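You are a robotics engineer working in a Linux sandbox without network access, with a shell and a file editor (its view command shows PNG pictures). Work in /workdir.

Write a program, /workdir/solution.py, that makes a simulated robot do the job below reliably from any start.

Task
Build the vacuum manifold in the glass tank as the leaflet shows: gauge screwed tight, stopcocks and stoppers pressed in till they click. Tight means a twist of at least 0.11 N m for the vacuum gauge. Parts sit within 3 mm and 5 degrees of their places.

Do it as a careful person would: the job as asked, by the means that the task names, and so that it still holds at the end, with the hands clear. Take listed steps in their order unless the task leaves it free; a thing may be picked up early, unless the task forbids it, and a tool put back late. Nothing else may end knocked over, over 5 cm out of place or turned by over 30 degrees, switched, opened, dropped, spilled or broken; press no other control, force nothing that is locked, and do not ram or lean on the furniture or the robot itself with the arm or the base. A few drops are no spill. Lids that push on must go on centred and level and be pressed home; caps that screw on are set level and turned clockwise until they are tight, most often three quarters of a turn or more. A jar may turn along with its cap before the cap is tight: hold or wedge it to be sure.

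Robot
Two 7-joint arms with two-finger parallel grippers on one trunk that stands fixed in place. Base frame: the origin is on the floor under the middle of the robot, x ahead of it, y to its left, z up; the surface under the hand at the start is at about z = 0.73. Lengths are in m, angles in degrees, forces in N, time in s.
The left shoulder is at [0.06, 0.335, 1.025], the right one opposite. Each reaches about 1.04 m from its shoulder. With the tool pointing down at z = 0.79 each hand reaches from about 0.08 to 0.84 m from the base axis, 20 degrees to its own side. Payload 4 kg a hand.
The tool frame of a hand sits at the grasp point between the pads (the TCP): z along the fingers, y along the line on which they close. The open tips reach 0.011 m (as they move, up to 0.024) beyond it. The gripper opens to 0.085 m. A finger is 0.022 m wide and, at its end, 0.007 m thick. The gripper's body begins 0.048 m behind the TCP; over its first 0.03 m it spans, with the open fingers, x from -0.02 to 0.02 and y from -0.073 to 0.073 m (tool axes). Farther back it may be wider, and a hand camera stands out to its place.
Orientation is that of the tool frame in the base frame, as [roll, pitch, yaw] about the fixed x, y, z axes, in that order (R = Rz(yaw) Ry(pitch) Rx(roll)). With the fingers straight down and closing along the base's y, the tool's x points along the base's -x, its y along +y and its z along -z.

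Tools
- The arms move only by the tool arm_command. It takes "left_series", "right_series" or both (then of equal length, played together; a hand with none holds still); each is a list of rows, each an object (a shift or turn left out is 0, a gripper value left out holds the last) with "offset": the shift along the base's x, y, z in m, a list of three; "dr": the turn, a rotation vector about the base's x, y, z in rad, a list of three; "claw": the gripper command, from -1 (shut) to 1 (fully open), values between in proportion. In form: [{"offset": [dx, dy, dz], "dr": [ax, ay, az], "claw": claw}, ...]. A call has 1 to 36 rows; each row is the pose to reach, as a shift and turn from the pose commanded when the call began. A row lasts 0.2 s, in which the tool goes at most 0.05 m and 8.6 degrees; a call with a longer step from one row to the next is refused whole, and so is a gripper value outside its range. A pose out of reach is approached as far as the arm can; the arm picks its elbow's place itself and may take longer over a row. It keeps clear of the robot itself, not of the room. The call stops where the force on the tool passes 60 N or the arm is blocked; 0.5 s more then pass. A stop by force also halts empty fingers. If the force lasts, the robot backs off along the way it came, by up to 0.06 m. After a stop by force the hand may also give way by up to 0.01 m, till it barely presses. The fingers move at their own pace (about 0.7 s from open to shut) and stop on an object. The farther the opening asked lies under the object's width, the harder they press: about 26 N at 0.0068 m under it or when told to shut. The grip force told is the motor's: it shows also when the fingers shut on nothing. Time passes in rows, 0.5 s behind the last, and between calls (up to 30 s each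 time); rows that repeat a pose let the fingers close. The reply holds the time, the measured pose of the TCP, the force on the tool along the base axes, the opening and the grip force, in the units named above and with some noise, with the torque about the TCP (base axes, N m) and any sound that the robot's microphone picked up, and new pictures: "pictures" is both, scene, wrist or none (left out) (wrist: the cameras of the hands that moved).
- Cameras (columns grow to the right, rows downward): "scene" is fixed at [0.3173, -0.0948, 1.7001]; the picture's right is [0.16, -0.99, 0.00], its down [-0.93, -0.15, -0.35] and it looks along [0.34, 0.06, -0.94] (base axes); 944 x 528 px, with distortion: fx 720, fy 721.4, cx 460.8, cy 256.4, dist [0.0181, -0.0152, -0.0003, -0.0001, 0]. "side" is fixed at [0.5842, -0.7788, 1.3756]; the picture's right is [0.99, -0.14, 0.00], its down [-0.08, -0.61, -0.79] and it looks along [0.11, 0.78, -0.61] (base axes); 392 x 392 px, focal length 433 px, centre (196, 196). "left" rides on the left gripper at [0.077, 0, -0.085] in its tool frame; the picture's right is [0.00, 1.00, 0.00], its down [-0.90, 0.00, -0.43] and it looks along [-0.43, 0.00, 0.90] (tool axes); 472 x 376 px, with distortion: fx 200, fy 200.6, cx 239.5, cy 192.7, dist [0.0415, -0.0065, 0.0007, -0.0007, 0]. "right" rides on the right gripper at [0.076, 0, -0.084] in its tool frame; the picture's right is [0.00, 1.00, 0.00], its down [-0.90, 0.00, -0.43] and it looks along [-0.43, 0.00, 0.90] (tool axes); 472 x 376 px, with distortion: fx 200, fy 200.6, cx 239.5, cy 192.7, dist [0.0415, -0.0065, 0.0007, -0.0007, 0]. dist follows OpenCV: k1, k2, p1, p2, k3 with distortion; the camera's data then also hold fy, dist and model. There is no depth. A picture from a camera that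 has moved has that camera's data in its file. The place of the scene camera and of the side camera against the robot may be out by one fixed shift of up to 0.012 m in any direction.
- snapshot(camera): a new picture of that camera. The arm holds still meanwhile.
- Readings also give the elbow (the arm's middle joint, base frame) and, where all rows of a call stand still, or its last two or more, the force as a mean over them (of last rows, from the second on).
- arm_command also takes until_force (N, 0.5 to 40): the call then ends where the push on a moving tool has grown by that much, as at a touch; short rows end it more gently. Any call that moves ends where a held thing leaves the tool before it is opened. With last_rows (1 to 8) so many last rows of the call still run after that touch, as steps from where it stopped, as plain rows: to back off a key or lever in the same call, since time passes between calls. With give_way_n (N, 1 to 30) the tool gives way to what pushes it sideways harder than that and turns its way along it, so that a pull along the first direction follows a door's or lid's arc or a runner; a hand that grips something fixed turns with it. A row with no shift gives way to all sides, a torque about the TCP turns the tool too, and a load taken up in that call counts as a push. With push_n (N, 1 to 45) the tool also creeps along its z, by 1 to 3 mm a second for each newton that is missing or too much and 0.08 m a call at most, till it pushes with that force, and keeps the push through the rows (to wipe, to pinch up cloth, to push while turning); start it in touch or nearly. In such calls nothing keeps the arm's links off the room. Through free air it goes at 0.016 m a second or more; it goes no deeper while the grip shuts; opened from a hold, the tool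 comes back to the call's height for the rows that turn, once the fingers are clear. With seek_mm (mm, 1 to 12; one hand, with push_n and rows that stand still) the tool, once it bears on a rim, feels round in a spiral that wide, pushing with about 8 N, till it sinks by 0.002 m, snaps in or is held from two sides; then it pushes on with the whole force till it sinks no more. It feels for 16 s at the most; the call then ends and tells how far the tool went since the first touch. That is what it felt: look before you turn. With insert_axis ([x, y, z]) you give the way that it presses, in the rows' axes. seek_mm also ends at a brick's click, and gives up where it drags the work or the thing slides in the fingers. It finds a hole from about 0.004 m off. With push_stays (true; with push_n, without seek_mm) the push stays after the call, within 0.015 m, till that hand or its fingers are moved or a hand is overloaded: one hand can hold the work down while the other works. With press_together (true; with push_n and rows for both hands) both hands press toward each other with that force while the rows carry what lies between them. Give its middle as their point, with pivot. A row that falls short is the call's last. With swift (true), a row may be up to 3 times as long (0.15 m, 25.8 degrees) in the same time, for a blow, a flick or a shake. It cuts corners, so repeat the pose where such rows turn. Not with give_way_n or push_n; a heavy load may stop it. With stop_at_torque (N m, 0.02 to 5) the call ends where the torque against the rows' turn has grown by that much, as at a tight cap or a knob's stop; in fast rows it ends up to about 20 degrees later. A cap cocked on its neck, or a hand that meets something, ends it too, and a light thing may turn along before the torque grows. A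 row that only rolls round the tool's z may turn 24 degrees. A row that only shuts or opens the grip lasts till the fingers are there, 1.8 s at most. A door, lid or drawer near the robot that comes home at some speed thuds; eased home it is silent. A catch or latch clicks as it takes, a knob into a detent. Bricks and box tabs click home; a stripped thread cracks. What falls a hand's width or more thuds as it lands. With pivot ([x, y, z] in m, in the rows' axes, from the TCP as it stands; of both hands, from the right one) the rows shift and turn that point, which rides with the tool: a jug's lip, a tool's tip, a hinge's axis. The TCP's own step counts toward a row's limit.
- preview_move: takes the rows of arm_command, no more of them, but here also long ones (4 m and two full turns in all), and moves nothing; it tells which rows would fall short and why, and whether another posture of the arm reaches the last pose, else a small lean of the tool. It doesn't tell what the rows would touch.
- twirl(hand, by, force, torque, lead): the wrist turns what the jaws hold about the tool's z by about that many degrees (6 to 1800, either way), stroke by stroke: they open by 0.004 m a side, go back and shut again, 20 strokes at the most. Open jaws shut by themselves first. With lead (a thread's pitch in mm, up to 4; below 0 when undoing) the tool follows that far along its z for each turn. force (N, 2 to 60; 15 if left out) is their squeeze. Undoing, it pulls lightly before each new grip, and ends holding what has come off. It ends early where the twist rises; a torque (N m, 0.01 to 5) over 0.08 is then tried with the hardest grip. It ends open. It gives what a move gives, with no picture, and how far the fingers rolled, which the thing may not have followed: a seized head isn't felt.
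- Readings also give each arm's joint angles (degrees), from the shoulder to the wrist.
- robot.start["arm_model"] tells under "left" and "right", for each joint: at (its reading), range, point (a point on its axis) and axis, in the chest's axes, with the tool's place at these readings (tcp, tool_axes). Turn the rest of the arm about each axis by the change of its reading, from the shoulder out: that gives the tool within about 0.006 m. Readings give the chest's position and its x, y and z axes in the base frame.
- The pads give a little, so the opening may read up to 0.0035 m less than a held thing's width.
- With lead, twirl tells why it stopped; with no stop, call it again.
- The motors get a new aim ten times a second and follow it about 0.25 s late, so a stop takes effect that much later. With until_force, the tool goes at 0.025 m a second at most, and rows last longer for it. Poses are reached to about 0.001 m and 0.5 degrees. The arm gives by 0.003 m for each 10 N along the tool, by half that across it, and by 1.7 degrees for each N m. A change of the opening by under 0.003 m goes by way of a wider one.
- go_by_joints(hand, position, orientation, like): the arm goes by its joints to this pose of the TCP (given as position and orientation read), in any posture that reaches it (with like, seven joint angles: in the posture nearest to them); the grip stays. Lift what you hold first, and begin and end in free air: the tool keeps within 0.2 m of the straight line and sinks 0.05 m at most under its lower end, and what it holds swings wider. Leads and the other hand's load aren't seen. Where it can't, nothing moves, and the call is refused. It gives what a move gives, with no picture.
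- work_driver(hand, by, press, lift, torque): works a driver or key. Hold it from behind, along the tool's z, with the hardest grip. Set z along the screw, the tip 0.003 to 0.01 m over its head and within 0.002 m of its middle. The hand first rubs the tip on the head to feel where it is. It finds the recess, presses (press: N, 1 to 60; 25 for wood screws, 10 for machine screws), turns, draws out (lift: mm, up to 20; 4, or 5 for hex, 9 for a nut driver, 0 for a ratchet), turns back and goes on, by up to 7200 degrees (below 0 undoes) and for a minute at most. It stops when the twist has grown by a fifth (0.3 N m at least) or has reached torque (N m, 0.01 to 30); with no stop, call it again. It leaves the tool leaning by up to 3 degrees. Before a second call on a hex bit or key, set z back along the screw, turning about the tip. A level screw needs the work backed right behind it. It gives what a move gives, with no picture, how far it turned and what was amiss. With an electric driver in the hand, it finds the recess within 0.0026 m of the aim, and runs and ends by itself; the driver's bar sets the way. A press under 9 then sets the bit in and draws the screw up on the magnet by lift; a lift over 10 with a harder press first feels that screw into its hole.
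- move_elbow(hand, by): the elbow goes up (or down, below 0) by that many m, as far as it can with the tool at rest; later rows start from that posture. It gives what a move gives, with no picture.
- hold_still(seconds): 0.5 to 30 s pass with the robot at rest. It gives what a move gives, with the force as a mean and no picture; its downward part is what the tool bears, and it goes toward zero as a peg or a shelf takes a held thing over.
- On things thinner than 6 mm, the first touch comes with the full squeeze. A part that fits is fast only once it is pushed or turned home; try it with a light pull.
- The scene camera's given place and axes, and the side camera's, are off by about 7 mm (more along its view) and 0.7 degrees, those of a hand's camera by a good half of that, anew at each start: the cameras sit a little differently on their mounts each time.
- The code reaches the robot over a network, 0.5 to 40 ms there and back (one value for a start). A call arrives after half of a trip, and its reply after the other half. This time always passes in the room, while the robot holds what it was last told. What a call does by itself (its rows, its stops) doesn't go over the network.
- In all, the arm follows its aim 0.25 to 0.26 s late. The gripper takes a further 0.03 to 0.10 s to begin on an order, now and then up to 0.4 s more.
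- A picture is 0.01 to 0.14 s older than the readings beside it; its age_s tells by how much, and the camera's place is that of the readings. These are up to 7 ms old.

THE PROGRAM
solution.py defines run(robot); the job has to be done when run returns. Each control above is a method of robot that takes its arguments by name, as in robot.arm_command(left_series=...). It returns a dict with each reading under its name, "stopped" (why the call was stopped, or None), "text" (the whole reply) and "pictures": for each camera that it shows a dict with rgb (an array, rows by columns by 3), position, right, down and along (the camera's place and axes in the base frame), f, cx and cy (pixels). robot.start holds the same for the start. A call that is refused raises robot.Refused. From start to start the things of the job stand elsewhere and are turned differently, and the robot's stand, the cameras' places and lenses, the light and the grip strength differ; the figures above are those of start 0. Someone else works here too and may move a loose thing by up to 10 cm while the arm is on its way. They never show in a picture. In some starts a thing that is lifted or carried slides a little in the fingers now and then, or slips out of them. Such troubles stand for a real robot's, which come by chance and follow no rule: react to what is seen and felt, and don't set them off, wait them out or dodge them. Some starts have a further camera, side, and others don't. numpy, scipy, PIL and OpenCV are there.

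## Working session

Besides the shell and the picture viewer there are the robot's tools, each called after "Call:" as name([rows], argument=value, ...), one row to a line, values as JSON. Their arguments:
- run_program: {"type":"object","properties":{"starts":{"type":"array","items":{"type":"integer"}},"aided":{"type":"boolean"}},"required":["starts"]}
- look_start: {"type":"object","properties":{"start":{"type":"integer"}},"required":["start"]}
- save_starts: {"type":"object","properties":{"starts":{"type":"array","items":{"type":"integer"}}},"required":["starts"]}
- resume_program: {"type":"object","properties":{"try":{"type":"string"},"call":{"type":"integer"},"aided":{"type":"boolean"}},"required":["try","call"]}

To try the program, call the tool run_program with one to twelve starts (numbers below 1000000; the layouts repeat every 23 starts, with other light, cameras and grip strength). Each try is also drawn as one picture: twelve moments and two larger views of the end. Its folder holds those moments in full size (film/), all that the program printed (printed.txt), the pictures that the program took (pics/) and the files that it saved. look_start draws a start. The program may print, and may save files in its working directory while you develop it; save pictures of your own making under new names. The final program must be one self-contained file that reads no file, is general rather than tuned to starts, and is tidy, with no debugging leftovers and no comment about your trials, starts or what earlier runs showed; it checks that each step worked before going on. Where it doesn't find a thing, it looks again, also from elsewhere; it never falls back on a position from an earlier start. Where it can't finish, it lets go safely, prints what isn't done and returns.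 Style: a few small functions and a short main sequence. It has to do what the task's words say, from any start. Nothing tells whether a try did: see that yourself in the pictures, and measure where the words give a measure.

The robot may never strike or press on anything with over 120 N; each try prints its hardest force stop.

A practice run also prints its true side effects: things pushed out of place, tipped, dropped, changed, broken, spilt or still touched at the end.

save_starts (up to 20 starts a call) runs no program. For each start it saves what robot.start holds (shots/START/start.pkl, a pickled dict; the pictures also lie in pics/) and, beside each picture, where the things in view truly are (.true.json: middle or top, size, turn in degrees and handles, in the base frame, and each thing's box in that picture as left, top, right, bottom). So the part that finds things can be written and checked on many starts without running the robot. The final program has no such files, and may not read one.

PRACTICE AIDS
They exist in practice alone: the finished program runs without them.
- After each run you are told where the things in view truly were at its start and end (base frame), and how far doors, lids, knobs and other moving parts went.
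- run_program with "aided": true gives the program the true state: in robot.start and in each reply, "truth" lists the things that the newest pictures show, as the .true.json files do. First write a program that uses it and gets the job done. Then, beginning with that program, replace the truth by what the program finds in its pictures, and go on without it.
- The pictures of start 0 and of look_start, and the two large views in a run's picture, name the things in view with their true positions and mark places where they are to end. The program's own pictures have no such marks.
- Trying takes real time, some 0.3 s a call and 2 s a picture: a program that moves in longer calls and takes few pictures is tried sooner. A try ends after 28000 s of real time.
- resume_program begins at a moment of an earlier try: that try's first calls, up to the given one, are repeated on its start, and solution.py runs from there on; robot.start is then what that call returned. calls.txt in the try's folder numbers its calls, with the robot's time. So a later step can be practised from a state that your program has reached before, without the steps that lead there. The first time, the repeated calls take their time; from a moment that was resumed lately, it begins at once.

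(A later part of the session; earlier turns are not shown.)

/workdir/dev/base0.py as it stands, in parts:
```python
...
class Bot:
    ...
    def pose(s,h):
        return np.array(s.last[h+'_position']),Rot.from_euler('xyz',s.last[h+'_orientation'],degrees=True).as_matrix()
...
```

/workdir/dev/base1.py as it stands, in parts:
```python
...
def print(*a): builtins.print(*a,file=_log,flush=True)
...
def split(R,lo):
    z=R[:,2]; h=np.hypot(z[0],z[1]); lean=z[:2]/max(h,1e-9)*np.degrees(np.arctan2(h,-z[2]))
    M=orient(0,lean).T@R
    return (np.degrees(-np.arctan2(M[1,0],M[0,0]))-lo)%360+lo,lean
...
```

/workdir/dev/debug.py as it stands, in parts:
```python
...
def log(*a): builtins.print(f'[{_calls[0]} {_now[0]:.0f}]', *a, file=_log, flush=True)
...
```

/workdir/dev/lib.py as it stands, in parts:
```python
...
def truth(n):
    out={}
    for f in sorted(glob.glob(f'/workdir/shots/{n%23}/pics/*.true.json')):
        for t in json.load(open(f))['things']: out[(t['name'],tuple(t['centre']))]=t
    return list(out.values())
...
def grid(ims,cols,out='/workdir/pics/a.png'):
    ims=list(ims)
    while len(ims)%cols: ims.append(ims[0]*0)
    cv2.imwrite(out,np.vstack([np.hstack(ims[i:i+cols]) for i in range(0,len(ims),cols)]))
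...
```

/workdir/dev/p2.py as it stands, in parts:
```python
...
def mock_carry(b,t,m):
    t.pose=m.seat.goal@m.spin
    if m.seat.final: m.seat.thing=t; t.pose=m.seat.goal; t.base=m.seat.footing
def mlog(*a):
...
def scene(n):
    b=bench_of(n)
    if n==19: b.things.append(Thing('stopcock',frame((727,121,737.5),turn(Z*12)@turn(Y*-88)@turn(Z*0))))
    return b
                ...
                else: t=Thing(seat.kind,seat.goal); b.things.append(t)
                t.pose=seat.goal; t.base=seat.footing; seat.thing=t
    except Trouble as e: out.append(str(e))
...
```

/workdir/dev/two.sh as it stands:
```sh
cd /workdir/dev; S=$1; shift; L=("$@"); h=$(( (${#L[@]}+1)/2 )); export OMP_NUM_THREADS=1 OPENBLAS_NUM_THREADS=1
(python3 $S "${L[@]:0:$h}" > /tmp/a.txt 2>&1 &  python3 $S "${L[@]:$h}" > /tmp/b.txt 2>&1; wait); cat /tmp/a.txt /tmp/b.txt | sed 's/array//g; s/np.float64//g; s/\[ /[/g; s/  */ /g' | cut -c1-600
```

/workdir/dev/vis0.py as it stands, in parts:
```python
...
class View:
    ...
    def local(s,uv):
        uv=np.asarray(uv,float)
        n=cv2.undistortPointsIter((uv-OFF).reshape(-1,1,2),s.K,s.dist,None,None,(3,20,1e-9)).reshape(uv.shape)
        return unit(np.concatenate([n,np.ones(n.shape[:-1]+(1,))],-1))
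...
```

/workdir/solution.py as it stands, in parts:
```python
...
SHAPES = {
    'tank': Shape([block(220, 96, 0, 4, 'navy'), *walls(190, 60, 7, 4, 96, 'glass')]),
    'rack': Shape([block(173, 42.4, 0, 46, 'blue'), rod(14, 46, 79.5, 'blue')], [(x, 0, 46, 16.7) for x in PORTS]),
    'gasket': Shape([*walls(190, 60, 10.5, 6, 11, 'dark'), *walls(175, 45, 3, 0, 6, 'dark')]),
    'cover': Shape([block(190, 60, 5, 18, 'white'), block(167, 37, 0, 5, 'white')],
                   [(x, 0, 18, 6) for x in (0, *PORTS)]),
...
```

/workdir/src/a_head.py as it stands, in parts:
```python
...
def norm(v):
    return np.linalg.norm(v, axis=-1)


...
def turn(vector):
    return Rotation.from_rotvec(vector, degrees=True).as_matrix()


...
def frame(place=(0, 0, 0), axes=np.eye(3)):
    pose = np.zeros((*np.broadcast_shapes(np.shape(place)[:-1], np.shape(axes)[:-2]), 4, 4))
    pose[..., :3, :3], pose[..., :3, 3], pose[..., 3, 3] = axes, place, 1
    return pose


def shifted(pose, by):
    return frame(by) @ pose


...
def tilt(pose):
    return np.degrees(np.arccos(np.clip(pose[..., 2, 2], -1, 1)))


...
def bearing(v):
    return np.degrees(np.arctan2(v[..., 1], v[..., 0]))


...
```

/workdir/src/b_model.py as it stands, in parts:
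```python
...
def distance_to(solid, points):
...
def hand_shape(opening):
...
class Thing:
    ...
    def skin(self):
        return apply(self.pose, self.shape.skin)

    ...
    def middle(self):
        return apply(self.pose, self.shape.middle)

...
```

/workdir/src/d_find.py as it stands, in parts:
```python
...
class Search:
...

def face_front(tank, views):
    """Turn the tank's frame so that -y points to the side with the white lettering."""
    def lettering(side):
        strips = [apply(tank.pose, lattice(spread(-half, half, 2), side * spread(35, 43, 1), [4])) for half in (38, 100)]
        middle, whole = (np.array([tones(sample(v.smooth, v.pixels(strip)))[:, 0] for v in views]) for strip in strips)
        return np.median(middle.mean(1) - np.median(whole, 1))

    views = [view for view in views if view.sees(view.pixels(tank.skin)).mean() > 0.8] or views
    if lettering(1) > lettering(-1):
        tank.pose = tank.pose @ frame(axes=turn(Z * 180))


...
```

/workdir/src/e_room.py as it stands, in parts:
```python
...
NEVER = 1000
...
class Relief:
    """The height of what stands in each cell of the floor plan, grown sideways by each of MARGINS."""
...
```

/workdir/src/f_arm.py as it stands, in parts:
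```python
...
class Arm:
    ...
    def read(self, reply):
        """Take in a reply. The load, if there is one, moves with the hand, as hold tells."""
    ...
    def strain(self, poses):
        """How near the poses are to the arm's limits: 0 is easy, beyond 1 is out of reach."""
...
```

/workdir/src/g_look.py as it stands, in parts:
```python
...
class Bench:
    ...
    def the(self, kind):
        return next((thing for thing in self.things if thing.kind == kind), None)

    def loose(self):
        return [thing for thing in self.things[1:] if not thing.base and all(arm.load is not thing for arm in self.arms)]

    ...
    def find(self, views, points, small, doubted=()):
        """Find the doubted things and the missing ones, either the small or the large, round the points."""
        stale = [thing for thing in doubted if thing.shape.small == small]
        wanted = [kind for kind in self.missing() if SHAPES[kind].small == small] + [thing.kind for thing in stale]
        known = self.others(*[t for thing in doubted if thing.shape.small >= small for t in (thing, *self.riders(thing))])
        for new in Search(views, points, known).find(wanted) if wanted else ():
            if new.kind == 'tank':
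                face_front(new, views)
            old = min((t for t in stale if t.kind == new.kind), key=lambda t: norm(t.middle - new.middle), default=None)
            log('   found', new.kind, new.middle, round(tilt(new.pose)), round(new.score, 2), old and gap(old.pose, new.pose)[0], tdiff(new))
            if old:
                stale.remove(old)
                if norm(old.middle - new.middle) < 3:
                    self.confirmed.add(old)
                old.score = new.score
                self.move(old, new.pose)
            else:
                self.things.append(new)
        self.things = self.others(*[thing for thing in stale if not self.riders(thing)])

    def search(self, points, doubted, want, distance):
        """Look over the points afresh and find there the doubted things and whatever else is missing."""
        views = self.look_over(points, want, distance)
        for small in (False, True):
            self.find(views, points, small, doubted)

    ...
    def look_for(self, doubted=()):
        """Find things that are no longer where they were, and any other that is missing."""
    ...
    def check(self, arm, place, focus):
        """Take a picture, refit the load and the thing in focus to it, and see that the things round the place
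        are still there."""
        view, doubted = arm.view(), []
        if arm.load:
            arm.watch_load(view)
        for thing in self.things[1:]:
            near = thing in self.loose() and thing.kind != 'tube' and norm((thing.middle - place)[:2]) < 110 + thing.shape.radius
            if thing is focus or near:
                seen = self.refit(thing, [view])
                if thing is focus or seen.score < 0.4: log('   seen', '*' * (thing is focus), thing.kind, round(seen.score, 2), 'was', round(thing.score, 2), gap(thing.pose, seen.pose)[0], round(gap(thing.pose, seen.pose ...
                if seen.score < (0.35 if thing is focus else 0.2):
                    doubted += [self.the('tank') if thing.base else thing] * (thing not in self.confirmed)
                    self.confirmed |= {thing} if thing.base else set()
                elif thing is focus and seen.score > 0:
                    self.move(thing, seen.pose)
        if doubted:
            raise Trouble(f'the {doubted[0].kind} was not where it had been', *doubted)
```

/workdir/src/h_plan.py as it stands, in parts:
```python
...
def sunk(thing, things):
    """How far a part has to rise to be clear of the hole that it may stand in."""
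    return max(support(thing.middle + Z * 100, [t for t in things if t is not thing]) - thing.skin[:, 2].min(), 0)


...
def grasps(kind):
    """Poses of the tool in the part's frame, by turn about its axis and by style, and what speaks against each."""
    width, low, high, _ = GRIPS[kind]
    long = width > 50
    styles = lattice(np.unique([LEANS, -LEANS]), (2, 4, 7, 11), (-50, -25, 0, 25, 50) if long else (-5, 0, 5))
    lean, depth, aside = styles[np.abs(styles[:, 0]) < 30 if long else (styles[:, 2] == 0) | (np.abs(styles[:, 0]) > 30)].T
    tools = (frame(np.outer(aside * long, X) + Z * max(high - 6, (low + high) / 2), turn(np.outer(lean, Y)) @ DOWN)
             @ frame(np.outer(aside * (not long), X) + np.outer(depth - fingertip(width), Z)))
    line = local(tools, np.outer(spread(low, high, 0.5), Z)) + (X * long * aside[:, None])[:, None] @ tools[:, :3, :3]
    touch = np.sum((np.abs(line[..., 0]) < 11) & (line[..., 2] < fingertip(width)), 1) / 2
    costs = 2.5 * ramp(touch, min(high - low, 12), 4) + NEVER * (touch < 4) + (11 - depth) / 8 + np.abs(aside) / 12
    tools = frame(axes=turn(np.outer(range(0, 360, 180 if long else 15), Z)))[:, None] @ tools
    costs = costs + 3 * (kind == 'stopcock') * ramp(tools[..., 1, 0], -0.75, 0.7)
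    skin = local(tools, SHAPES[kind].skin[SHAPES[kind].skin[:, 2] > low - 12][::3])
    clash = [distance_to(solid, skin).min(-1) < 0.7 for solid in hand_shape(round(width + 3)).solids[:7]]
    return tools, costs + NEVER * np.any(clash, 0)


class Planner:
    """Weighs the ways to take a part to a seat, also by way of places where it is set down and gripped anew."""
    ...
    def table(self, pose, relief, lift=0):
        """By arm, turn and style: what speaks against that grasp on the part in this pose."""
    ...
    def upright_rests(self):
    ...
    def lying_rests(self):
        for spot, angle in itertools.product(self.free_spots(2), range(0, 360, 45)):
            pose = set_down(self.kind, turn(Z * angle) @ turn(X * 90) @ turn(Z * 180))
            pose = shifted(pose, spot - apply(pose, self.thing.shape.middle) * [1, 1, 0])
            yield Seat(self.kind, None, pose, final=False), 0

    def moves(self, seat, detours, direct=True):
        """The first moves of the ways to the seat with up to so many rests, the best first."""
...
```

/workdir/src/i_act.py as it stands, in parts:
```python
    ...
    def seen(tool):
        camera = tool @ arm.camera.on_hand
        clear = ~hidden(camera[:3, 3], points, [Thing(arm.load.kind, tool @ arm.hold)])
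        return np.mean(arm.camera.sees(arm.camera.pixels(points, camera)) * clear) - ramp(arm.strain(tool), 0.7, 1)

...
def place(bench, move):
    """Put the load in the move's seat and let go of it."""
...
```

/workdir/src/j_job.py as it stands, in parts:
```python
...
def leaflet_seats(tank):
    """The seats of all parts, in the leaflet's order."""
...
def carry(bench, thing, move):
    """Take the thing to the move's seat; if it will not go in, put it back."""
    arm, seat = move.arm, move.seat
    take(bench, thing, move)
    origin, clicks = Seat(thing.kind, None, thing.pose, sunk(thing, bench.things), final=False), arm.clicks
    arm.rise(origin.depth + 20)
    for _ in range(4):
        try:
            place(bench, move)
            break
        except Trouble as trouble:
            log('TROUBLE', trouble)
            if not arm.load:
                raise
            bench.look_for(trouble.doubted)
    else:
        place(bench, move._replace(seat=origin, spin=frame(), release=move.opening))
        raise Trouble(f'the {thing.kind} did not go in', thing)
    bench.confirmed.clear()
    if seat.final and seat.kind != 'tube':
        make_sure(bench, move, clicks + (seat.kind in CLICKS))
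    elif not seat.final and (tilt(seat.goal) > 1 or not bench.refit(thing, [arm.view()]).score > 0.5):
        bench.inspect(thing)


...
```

```bash
cd /workdir; python3 - <<'E'
import re,glob,collections,numpy as np
R=collections.defaultdict(list)
for f in glob.glob('runs/033_*/log.txt'):
    held=False
    for l in open(f):
        if ' snap ' in l and 'heard' not in l: held=False
        if ' hold ' in l: held=True
        m=re.search(r'seen \* (\w[\w ]*?) (nan|-?[\d.]+) was [\d.]+ \[([^\]]*)\] (-?[\d.]+) (T\[([^\]]*)\])?',l)
        if m and held:
            d=np.array(m[3].split(),float); t=np.array(m[6].split(),float) if m[6] else np.full(3,np.nan)
            R[m[1] if m[1] not in ('orange','green','purple','yellow') else 'cart'].append((float(m[2]),np.linalg.norm(d),np.linalg.norm(t[:2]),f[9:17],l.split(']')[0]))
for k,v in R.items():
    s=np.array([x[:3] for x in v]); print(k,len(v),'score pct',np.nanpercentile(s[:,0],[0,10,50,90]).round(2),'jump',np.nanpercentile(s[:,1],[50,90,100]).round(1),'err',np.nanpercentile(s[:,2],[50,90,100]).round(1),'nan',np.isnan(s[:,0]).sum())
    for x in [x for x in v if x[1]>2 or x[2]>2][:6]: print('    ',np.round(x[:3],2),x[3:])
E
```

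```text
parts stand 8 score pct [0.58 0.61 0.68 0.84] jump [0.4 1.9 3.2] err [nan nan nan] nan 0
     [0.67 3.24  nan] ('start12/', '[402 686')
tank 111 score pct [0.   0.61 0.72 0.84] jump [0.5 1.9 6.4] err [ 2.4  6.3 17. ] nan 1
     [0.35 4.   0.54] ('start1/l', '[199 342')
     [0.56 6.41 6.9 ] ('start1/l', '[222 385')
     [0.68 1.8  5.1 ] ('start1/l', '[236 420')
     [0.58 1.91 7.  ] ('start1/l', '[252 458')
     [0.7  0.71 6.3 ] ('start1/l', '[266 495')
     [0.57 0.6  5.7 ] ('start1/l', '[309 568')
rack 58 score pct [0.46 0.54 0.64 0.85] jump [0.6 1.4 4.6] err [0.4 0.8 1. ] nan 0
     [0.53 4.61 0.85] ('start1/l', '[156 280')
     [0.48 2.61 0.63] ('start8/l', '[281 454')
cover 36 score pct [0.6  0.65 0.94 1.  ] jump [0.4 0.7 1.3] err [0.4 0.7 0.9] nan 5
cart 32 score pct [0.5  0.55 0.61 0.78] jump [0.4 0.8 1.3] err [0.5 0.9 1.1] nan 1
numpy/lib/_nanfunctions_impl.py:1406: RuntimeWarning: All-NaN slice encountered
  return _nanquantile_unchecked(
```

```bash
cd /workdir; cat > dev/ed.py <<'E'
def sub(p,a,b):
    p='/workdir/src/'+p; s=open(p).read(); assert s.count(a)==1,(p,s.count(a),a); open(p,'w').write(s.replace(a,b))
def between(p,a,b,new):
    p='/workdir/src/'+p; s=open(p).read(); assert s.count(a)==1,(p,s.count(a),a); i=s.index(a); j=s.index(b,i) if b else len(s); open(p,'w').write(s[:i]+new+s[j:])
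E
cd dev; python3 - <<'E'
from ed import *
sub('h_plan.py',"""    skin = local(tools, SHAPES[kind].skin[SHAPES[kind].skin[:, 2] > low - 12][::3])
    clash = [distance_to(solid, skin).min(-1) < 0.7 for solid in hand_shape(round(width + 3)).solids[:7]]
""","""    shape = SHAPES[kind]
    body, lever = local(tools, shape.skin[shape.skin[:, 2] > low - 12][::3]), local(tools, shape.skin[shape.colours == 'red'])
    clash = [distance_to(solid, skin).min(-1, initial=NEVER) < room for skin, spare, room in ((body, 3, 0.7), (lever, 0, 2))
             for solid in hand_shape(round(width + spare)).solids[:7]]
""")
sub('g_look.py',"""                if seen.score < (0.35 if thing is focus else 0.2):
""","""                jumped = arm.load and norm(seen.skin - thing.skin).max() > 3.5
                if seen.score < (0.2 if thing is not focus else 0.65 if jumped else 0.35):
""")
sub('g_look.py',"""            if new.kind == 'tank':
                face_front(new, views)
            old = min((t for t in stale if t.kind == new.kind), key=lambda t: norm(t.middle - new.middle), default=None)
""","""            old = min((t for t in stale if t.kind == new.kind), key=lambda t: norm(t.middle - new.middle), default=None)
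            if new.kind == 'tank' and (new.pose[:3, 0] @ old.pose[:3, 0] < 0 if old else faces_back(new, views)):
                new.pose = new.pose @ frame(axes=turn(Z * 180))
""")
sub('d_find.py',"""def face_front(tank, views):
    \"\"\"Turn the tank's frame so that -y points to the side with the white lettering.\"\"\"""","""def faces_back(tank, views):
    \"\"\"Whether the white lettering, which marks the tank's front, is on the side of +y rather than of -y.\"\"\"""")
sub('d_find.py',"""    if lettering(1) > lettering(-1):
        tank.pose = tank.pose @ frame(axes=turn(Z * 180))
""","""    return lettering(1) > lettering(-1)
""")
sub('j_job.py',"""    for _ in range(4):
        try:
            place(bench, move)""","""    for attempt in range(4):
        try:
            place(bench, move)""")
sub('j_job.py',"""            bench.look_for(trouble.doubted)
    else:""","""            bench.look_for(trouble.doubted or [bench.the('tank') if seat.final else seat.footing] * (attempt == 1))
    else:""")
E
sed -i 's/t.base=m.seat.footing/t.seat=m.seat/; s/t.base=seat.footing/t.seat=seat/' p2.py; cat p1.py | head -30; python3 - <<'E'
from lib import *
t,c=grasps('stopcock'); print((c<NEVER).sum(1), c.min(1).round(1))
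E
```

```text
from lib import *
class R:
    start=pickle.load(open('/workdir/shots/6/start.pkl','rb'))
def bench_of(n):
    b=Bench(R); sc=pickle.load(open(f'scenes/{n}.pkl','rb')); b.things=[Thing('leaflet',sc[0][1],LEAFLET)]+[Thing(k,p) for k,p in sc[1:]]
    b.wall,b.beside=surroundings(b.things[0]); t=b.the('tank'); y=[x for x in truth(n) if x['name']=='manifold tank'][0]['yaw']
    if abs((bearing(t.pose[:3,0])-y+180)%360-180)>90: t.pose=t.pose@frame(axes=turn(Z*180))
    return b
def seats_of(tank):
    rack=Seat('rack',tank,frame(Z*4),92); gasket=Seat('gasket',tank,frame(Z*90),6); cover=Seat('cover',gasket,frame(Z*6),5)
    cocks=[Seat('stopcock',cover,frame((x,0,9)),9) for x in PORTS]; carts=[Seat(k,c,frame(Z*23),10) for k,c in zip(CARTRIDGES,cocks)]
    return [rack,*[Seat('tube',rack,frame((x,0,4)),42,12) for x in PORTS],gasket,cover,Seat('gauge',cover,frame(Z*10),8),*cocks,*carts,*[Seat('stopper',c,frame(Z*63),7) for c in carts]]
def show(m,t):
    if m is None: return f'{t.kind[:3]+t.kind[-2:]}:NONE{np.int_(t.middle[:2])}/{tilt(t.pose):.0f}'
    return f"{t.kind[:3]+t.kind[-2:]}:{m.arm.hand[0]}{m.cost:.0f}/{180-tilt(m.grasp):.0f}"
if __name__=='__main__':
  for n in map(int,sys.argv[1:]):
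    b=bench_of(n); t0=time.time(); out=[]; used=[]
    for seat in seats_of(b.the('tank')):
        ts=[t for t in b.things if t.kind==seat.kind and t not in used]
        if not ts: out.append('missing'); b.things.append(Thing(seat.kind,seat.goal)); used.append(b.things[-1]); continue
        t=ts[0]; m=next(Planner(b,t).moves(seat,0),None); out.append(show(m,t)); t.pose=seat.goal; seat.thing=t; used.append(t)
    print(n,f'{time.time()-t0:.0f}s',*out,flush=True)
[  5   8  13  29  57 220 220 220  57  29  13   8   5   8  13  29  57 220 220 220  57  29  13   8] [3.8 3.2 2.7 1.4 0.5 0.  0.  0.  0.5 1.4 2.7 3.2 3.8 4.2 4.1 2.7 0.7 0.1 0.1 0.1 0.7 2.7 4.1 4.2]
```

```bash
cd /workdir/dev; time bash two.sh p2.py $(seq 0 22)
```

```text
0 35s | tubbe[640 145]:r10/16 !there is no way to take the gauge to its place stock[736 -90]:r8/8 stock[904 -283]:r18/35>parts
1 31s stock[804 148]:l11/16>parts | screwl39/0 stock[754 -202]:l11/35 stock[690 -44]:r12/0>parts stock[665 0]:l9/0 stoer[633 -219]:l11/16 stoer[812 -53]:r10/16
2 30s stock[750 3]:r16/16>parts | tubbe[650 193]:l8/8 screwl39/0 stock[640 -143]:r9/16 stock[763 -309]:r9/0 stock[817 -214]:r8/16
3 42s | tubbe[536 166]:l8/0 tubbe[511 192]:l11/8 cover[716 -194]:l10/16 screwl39/0 stock[744 -122]:r15/8>table stock[807 46]:l20/16>table stock[854 17]:r24/35>table stoer[723 -291]:r12/16
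4 35s stoer[794 176]:l12/8>table stock[796 -2]:l16/25>table | tubbe[717 282]:l10/16 screwl21/8 stock[511 -218]:r12/0>parts stock[869 -234]:r20/35>parts stoer[509 -172]:r8/16
5 61s stoer[797 47]:l16/25>table | tubbe[722 176]:l13/35 gaset[553 26]:l8/0 screwl18/15 stock[689 -179]:r14/0>parts stock[690 -179]:l10/25 stock[643 -230]:r8/16 stock[864 -242]:r16/25>parts yelow[796 361]/90:l19/90>table90 yelow[519 0]/90:r9/55 stoer[623 63]:r8/16 stoer[723 -112]:r23/35>table stoer[591 -143]:r8/8
6 27s | tubbe[654 311]:l8/8 screwl39/0 stoer[812 -240]:r8/16
7 55s | tubbe[668 300]:l12/16 gauge[578 2]/89:l11/90>table90 screwl18/8 stock[454 -203]:l12/8 stoer[823 -261]:r9/16 stoer[788 -217]:r9/16 stoer[515 -87]/91:r16/35>table
8 30s stoer[740 -20]:r8/8>table | screwl39/0
9 30s | tubbe[650 306]:l9/0 tubbe[650 270]:l9/0 screwl39/0 stock[627 -319]:r10/16 stoer[843 -230]:r9/16 stoer[721 -287]:r12/8>table
10 27s | gaset[520 73]:l10/0 screwl39/0 stock[584 -235]:r9/16 stoer[769 -168]:r8/16 stoer[755 -30]:l8/16
11 29s | tubbe[642 249]:l8/8 screwl39/0 stoer[792 -247]:r8/8 stoer[754 100]:l10/16
12 35s stock[733 23]:l8/8>parts | tubbe[651 270]:l8/0 screwr39/0 stock[730 -87]:r14/8>parts stoer[639 -288]:r10/16
13 26s | tubbe[661 323]:l10/0 screwr39/0 stock[824 -269]:r8/16
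14 39s purle[750 5]:r8/16>parts | tubbe[666 238]:l10/16 screwr38/0 stock[660 -365]:r9/8 stock[777 -262]:r8/8 !there is no way to take the stopcock to its place stoer[750 -44]:r18/25>table
15 27s stoer[753 74]:l8/8>table | screwl39/0 stock[751 128]:l9/8
16 30s stoer[749 -9]:l16/16>table | tubbe[636 336]:l9/16 screwl39/0
17 30s stoer[738 5]:l8/8>table | tubbe[651 270]:l10/8 screwl39/0
18 45s stock[749 -44]:r13/8>parts stoer[754 88]:l8/8>table | tubbe[644 270]:l10/16 screwl22/8 stoer[509 11]/90:r20/90>table90 stoer[533 -76]/90:r16/35
19 80s stock[732 -16]:r9/8>parts | tubbe[650 306]:l8/8 gauge[555 -8]:r6/0>parts screwl39/0 !there is no way to move the purple aside yelow[750 77]:l10/8>tube !there is no way to take the purple to its place
20 47s | tubbe[482 157]:l8/0 tubbe[533 106]:r10/8 screwr38/0 stock[916 -213]:r20/35>parts stock[817 -194]:r9/16 !there is no way to take the stopcock to its place !there is no way to take the stopper to its place
21 34s | screwl38/0 stock[689 -206]:r8/8 !there is no way to take the stopper to its place
22 34s | tubbe[533 104]:r9/0 screwr39/0 stock[791 -9]:r18/25>parts stock[926 -92]:r16/35 stoer[748 24]:r10/16
real	7m11.202s
user	12m43.086s
sys	0m43.832s
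```

```bash
cd /workdir/dev; cat > p3.py <<'E'
from p2 import *
def plan_view(b,name,extra=()):
    r=Relief(b.things,b.wall); h=r.layers[0].reshape(r.SIZE)[150:530,150:650]; be=b.beside[150:530,150:650]
    im=cv2.applyColorMap(np.uint8(np.clip((h-730)*1.6+40*(h>730.5),0,255)),cv2.COLORMAP_TURBO); im[(be>731)&(h<731)]=(90,90,90)
    im=im[::-1,::-1].copy()
    for t in b.things[1:]:
        if t.shape.small: c=(int(499-((t.middle[1]+800)/2-150)),int(379-(t.middle[0]/2-150))); cv2.putText(im,t.kind[:1]+t.kind[-1:]+('/%d'%tilt(t.pose) if tilt(t.pose)>3 else ''),(c[0]+6,c[1]),0,0.33,(255,255,255),1)
    cv2.putText(im,name,(5,20),0,0.6,(255,255,255),2); return im
if __name__=='__main__':
    ims=[]
    for n in map(int,sys.argv[1:]):
        b=scene(n); ims.append(plan_view(b,str(n)))
        print(n,[(t.kind,np.int_(t.middle).tolist(),round(tilt(t.pose)),round(bearing(t.pose[:3,2]))) for t in b.things[1:] if tilt(t.pose)>3],[(t['name'],t['centre'],t['tilt'],t['yaw']) for t in truth(n) if t['tilt']>3])
    grid(ims,3)
E
python3 p3.py 0 14 19 20 21 5 7 18 4
```

```text
0 [('gauge', [710, -398, 750], 180, 136)] [('vacuum gauge', [0.71, -0.398, 0.75], 180, 113.0)]
14 [('stopcock', [765, -212, 738], 90, -24)] [('stopcock', [0.765, -0.214, 0.736], 90, 66.0)]
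19 [('purple', [740, 133, 738], 87, -79), ('stopcock', [710, 117, 738], 88, -168)] [('purple cartridge', [0.741, 0.132, 0.739], 89, -167.0), ('stopcock', [0.71, 0.118, 0.74], 88, -76.0)]
20 [] []
21 [('stopper', [556, -133, 739], 180, 61)] []
5 [('yellow', [796, 361, 738], 90, 87)] [('yellow cartridge', [0.796, 0.362, 0.738], 92, -5.0)]
7 [('gauge', [578, 2, 748], 89, 0), ('stopper', [515, -87, 738], 91, -89)] [('vacuum gauge', [0.578, 0.002, 0.749], 90, 90.0), ('cartridge stopper', [0.516, -0.088, 0.739], 90, -179.0)]
18 [('stopper', [509, 11, 738], 90, 169)] []
4 [('gauge', [639, -140, 747], 67, -174)] [('vacuum gauge', [0.64, -0.141, 0.746], 65, -80.0)]
```

View /workdir/pics/a.png

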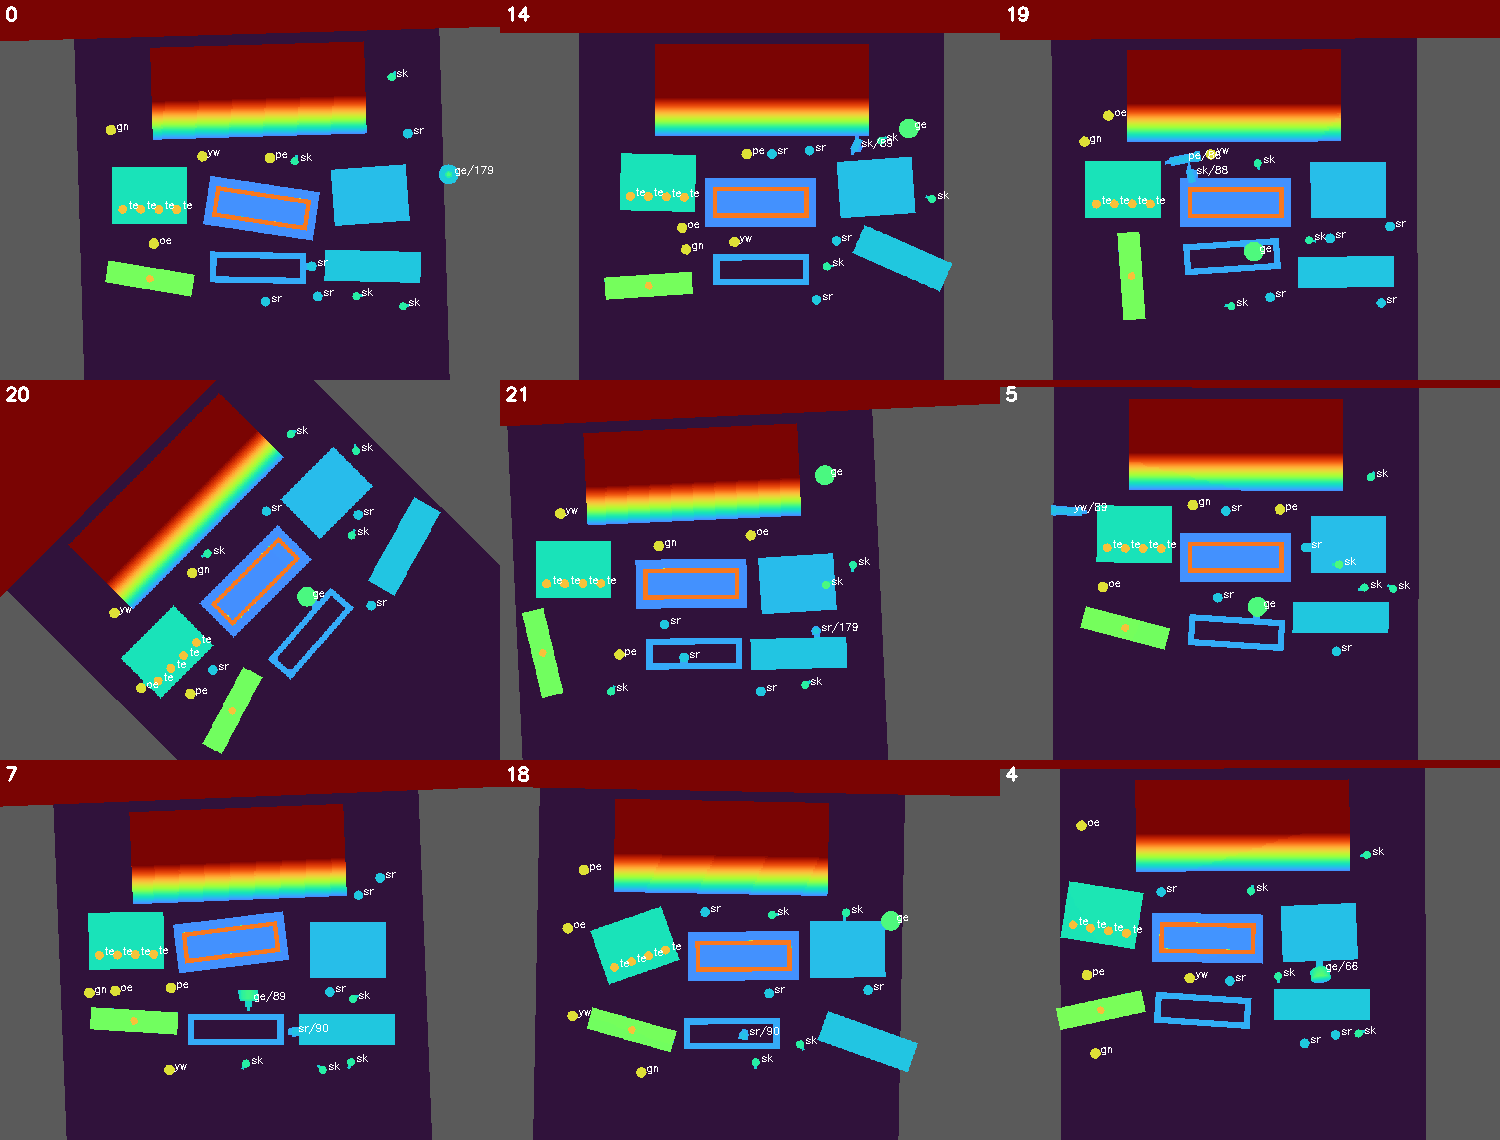

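```bash
cd /workdir/dev; cat > p4.py <<'E'
from p2 import *
def stage(n,kind,near):
    """the scene as it is when this part's turn comes"""
    b=scene(n); seats=leaflet_seats(b.the('tank')); me=min((t for t in b.things if t.kind==kind),key=lambda t:norm(t.middle[:2]-near))
    last=[s for s in seats if s.kind==kind][-1]
    for s in seats[:seats.index(last)]:
        t=next((t for t in b.loose() if t.kind==s.kind and t is not me),None)
        if t: t.pose=s.goal; t.seat=s; s.thing=t
    return b,me,last,seats
def why(b,t):
    P=Planner(b,t); tab=P.own+P.table(t.pose,P.now,sunk(t,P.others))
    tools=t.pose@P.tools; lean=180-tilt(tools); ok=(P.own<NEVER)&(lean<58)
    st=np.array([np.maximum(a.strain(tools),a.strain(shifted(tools,Z*25))) for a in b.arms]).min(0)
    print(t.kind,np.int_(t.middle),'own',ok.sum(),'reach',(ok&(st<1)).sum(),'free',(tab.min(0)<NEVER).sum(),'best',tab.min().round(1),'part leans',np.unique(np.round(180-tilt(P.tools[tab.min(0)<NEVER]))))
    return P,tab
if __name__=='__main__':
  for n,k,near in ((0,'gauge',(710,-398)),(14,'stopcock',(765,-212)),(19,'purple',(740,133)),(19,'stopcock',(710,117)),(20,'stopcock',(713,85)),(20,'stopper',(797,-30)),(21,'stopper',(556,-133))):
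    b,t,seat,seats=stage(n,k,near); print('==',n); P,tab=why(b,t); b0=scene(n); why(b0,min((t for t in b0.things if t.kind==k),key=lambda t:norm(t.middle[:2]-near)))
    for rest,_ in [*P.upright_rests()][-1:]+[*P.lying_rests()][:8:2]:
        T=P.own+P.table(rest.goal,P.then); print('   rest',round(tilt(rest.goal)),T.min().round(1),np.unique(np.round(180-tilt(P.tools[T.min(0)<NEVER]))))
    T=P.own+P.table(seat.goal,P.then); print('   seat',T.min().round(1),np.unique(np.round(180-tilt(P.tools[T.min(0)<NEVER]))))
E
time python3 p4.py
```

```text
== 0
gauge [ 710 -398  750] own 1152 reach 282 free 0 best 1005.8 part leans []
gauge [ 710 -398  750] own 1152 reach 282 free 0 best 1005.8 part leans []
   rest 0 0.0 [ 0.  8. 16. 25. 35. 45. 55.]
   rest 90 0.0 [ 45.  55.  70.  90. 110. 125. 135.]
   rest 90 0.0 [ 90. 110. 125. 135.]
   rest 90 0.0 [ 35.  45.  55.  70.  90. 110. 125. 135.]
   rest 90 0.0 [ 45.  55.  70.  90. 110.]
   seat 0.5 [ 0.  8. 16. 25. 35. 45. 55.]
== 14
stopcock [ 765 -212  738] own 210 reach 16 free 0 best 1006.4 part leans []
stopcock [ 765 -212  738] own 210 reach 16 free 0 best 1006.4 part leans []
   rest 0 0.0 [ 0.  8. 16. 25. 35. 45. 55.]
   rest 90 2.4 [ 55.  70.  90. 110. 125.]
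   rest 90 2.4 [ 70.  90. 110.]
   rest 90 2.7 [ 55.  70.  90. 110. 125.]
   rest 90 2.4 [ 70.  90. 110. 125.]
   seat 3.4 [ 0.  8. 16. 25. 35. 45. 55.]
== 19
purple [740 133 738] own 1248 reach 468 free 0 best 1002.1 part leans []
purple [740 133 738] own 1248 reach 468 free 0 best 1002.1 part leans []
   rest 0 0.0 [ 0.  8. 16. 25. 35. 45. 55.]
   rest 90 0.5 [ 45.  55.  70.  90. 110. 125. 135.]
   rest 90 0.8 [ 90. 110.]
   rest 90 0.5 [ 35.  45.  55.  70.  90. 110. 125. 135.]
   rest 90 0.5 [ 70.  90. 110.]
   seat 1.0 [ 8. 16. 25. 35. 45. 55.]
== 19
stopcock [710 117 738] own 42 reach 12 free 0 best 1006.7 part leans []
stopcock [710 117 738] own 42 reach 12 free 0 best 1006.7 part leans []
   rest 0 0.0 [ 0.  8. 16. 25. 35. 45. 55.]
   rest 90 2.4 [ 55.  70.  90. 110. 125.]
   rest 90 2.4 [ 90. 110.]
   rest 90 2.4 [ 55.  70.  90. 110. 125.]
   rest 90 2.4 [ 70.  90. 110.]
   seat 3.7 [ 0.  8. 16. 25. 35. 45. 55.]
== 20
stopcock [711  83 746] own 930 reach 321 free 26 best 4.0 part leans [ 0.  8. 16.]
stopcock [711  83 746] own 930 reach 321 free 26 best 4.0 part leans [ 0.  8. 16.]
   rest 0 0.1 [ 0.  8. 16. 25. 35. 45. 55.]
   rest 90 2.4 [ 55.  70.  90. 110. 125.]
   rest 90 2.4 [ 70.  90. 110.]
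   rest 90 2.4 [ 55.  70.  90. 110. 125.]
   rest 90 2.4 [ 70.  90. 110. 125.]
   seat 4.9 [ 8. 16. 25. 35. 45. 55.]
== 20
stopper [796 -33 739] own 2400 reach 534 free 0 best 1002.6 part leans []
stopper [796 -33 739] own 2400 reach 534 free 0 best 1002.6 part leans []
   rest 0 0.0 [ 0.  8. 16. 25. 35. 45. 55.]
   rest 90 0.5 [ 55.  70.  90. 110. 125.]
   rest 90 0.5 [ 70.  90. 110.]
   rest 90 0.5 [ 55.  70.  90. 110. 125.]
   rest 90 0.5 [ 70.  90. 110.]
   seat 4.9 [ 8. 16. 25. 35. 45.]
== 21
stopper [ 556 -133  739] own 1152 reach 516 free 0 best 1005.8 part leans []
stopper [ 556 -133  739] own 1152 reach 516 free 0 best 1005.8 part leans []
   rest 0 0.0 [ 0.  8. 16. 25. 35. 45. 55.]
   rest 90 0.5 [ 45.  55.  70.  90. 110. 125.]
   rest 90 0.5 [ 70.  90. 110.]
   rest 90 0.5 [ 45.  55.  70.  90. 110. 125.]
   rest 90 0.5 [ 70.  90. 110.]
   seat 2.4 [ 0.  8. 16. 25. 35. 45.]
real	0m15.763s
user	0m14.731s
sys	0m0.817s
```

```bash
cd /workdir/dev; python3 - <<'E'
from p4 import *
b=scene(20); print([(t.kind,np.int_(t.middle).tolist()) for t in b.things if t.kind in('stopcock','stopper')]); print([(t['name'],t['centre'],t['tilt']) for t in truth(20) if 'stop' in t['name']])
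for t in [t for t in b.things if t.kind=='stopcock']:
    bb,me,seat,seats=stage(20,'stopcock',t.middle[:2]); why(bb,me); print('   ',[(m.cost.round(1),m.arm.hand,m.seat is seat) for d in (0,1) for m in itertools.islice(Planner(bb,me).moves(seat,d),1)])
E
ls ../shots/20/pics; python3 - <<'E'
import cv2,numpy as np
ims=[]
for n,box in ((20,(300,0,760,330)),(14,(440,40,760,270)),(19,(240,40,560,270)),(21,(400,150,720,380))):
    im=cv2.imread(f'/workdir/shots/{n}/pics/000_scene.png'); x0,y0,x1,y1=box; ims.append(cv2.resize(im[y0:y1,x0:x1],(700,500),interpolation=cv2.INTER_CUBIC))
cv2.imwrite('/workdir/pics/a.png',np.vstack([np.hstack(ims[:2]),np.hstack(ims[2:])]))
E
```

```text
[('stopcock', [950, -82, 746]), ('stopcock', [916, -213, 746]), ('stopper', [796, -33, 739]), ('stopcock', [748, -204, 746]), ('stopper', [607, -243, 739]), ('stopcock', [711, 83, 746]), ('stopper', [479, 73, 739]), ('stopper', [789, -217, 739])]
[('stopcock', [0.951, -0.085, 0.746], 0), ('cartridge stopper', [0.479, 0.073, 0.739], 0), ('stopcock', [0.71, 0.086, 0.746], 0)]
stopcock [950 -82 746] own 930 reach 22 free 0 best 1007.6 part leans []
    []
stopcock [ 916 -213  746] own 930 reach 130 free 122 best 4.2 part leans [35. 45. 55.]
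    [(np.float64(19.5), 'right', False)]
stopcock [ 748 -204  746] own 930 reach 389 free 277 best 0.7 part leans [ 0.  8. 16. 25. 35. 45.]
    [(np.float64(6.2), 'right', True), (np.float64(6.2), 'right', True)]
stopcock [711  83 746] own 930 reach 321 free 26 best 4.0 part leans [ 0.  8. 16.]
    [(np.float64(18.6), 'left', False)]
000_left.json
000_left.png
000_left.true.json
000_right.json
000_right.png
000_right.true.json
000_scene.json
000_scene.png
000_scene.true.json
000_side.json
000_side.png
000_side.true.json
```

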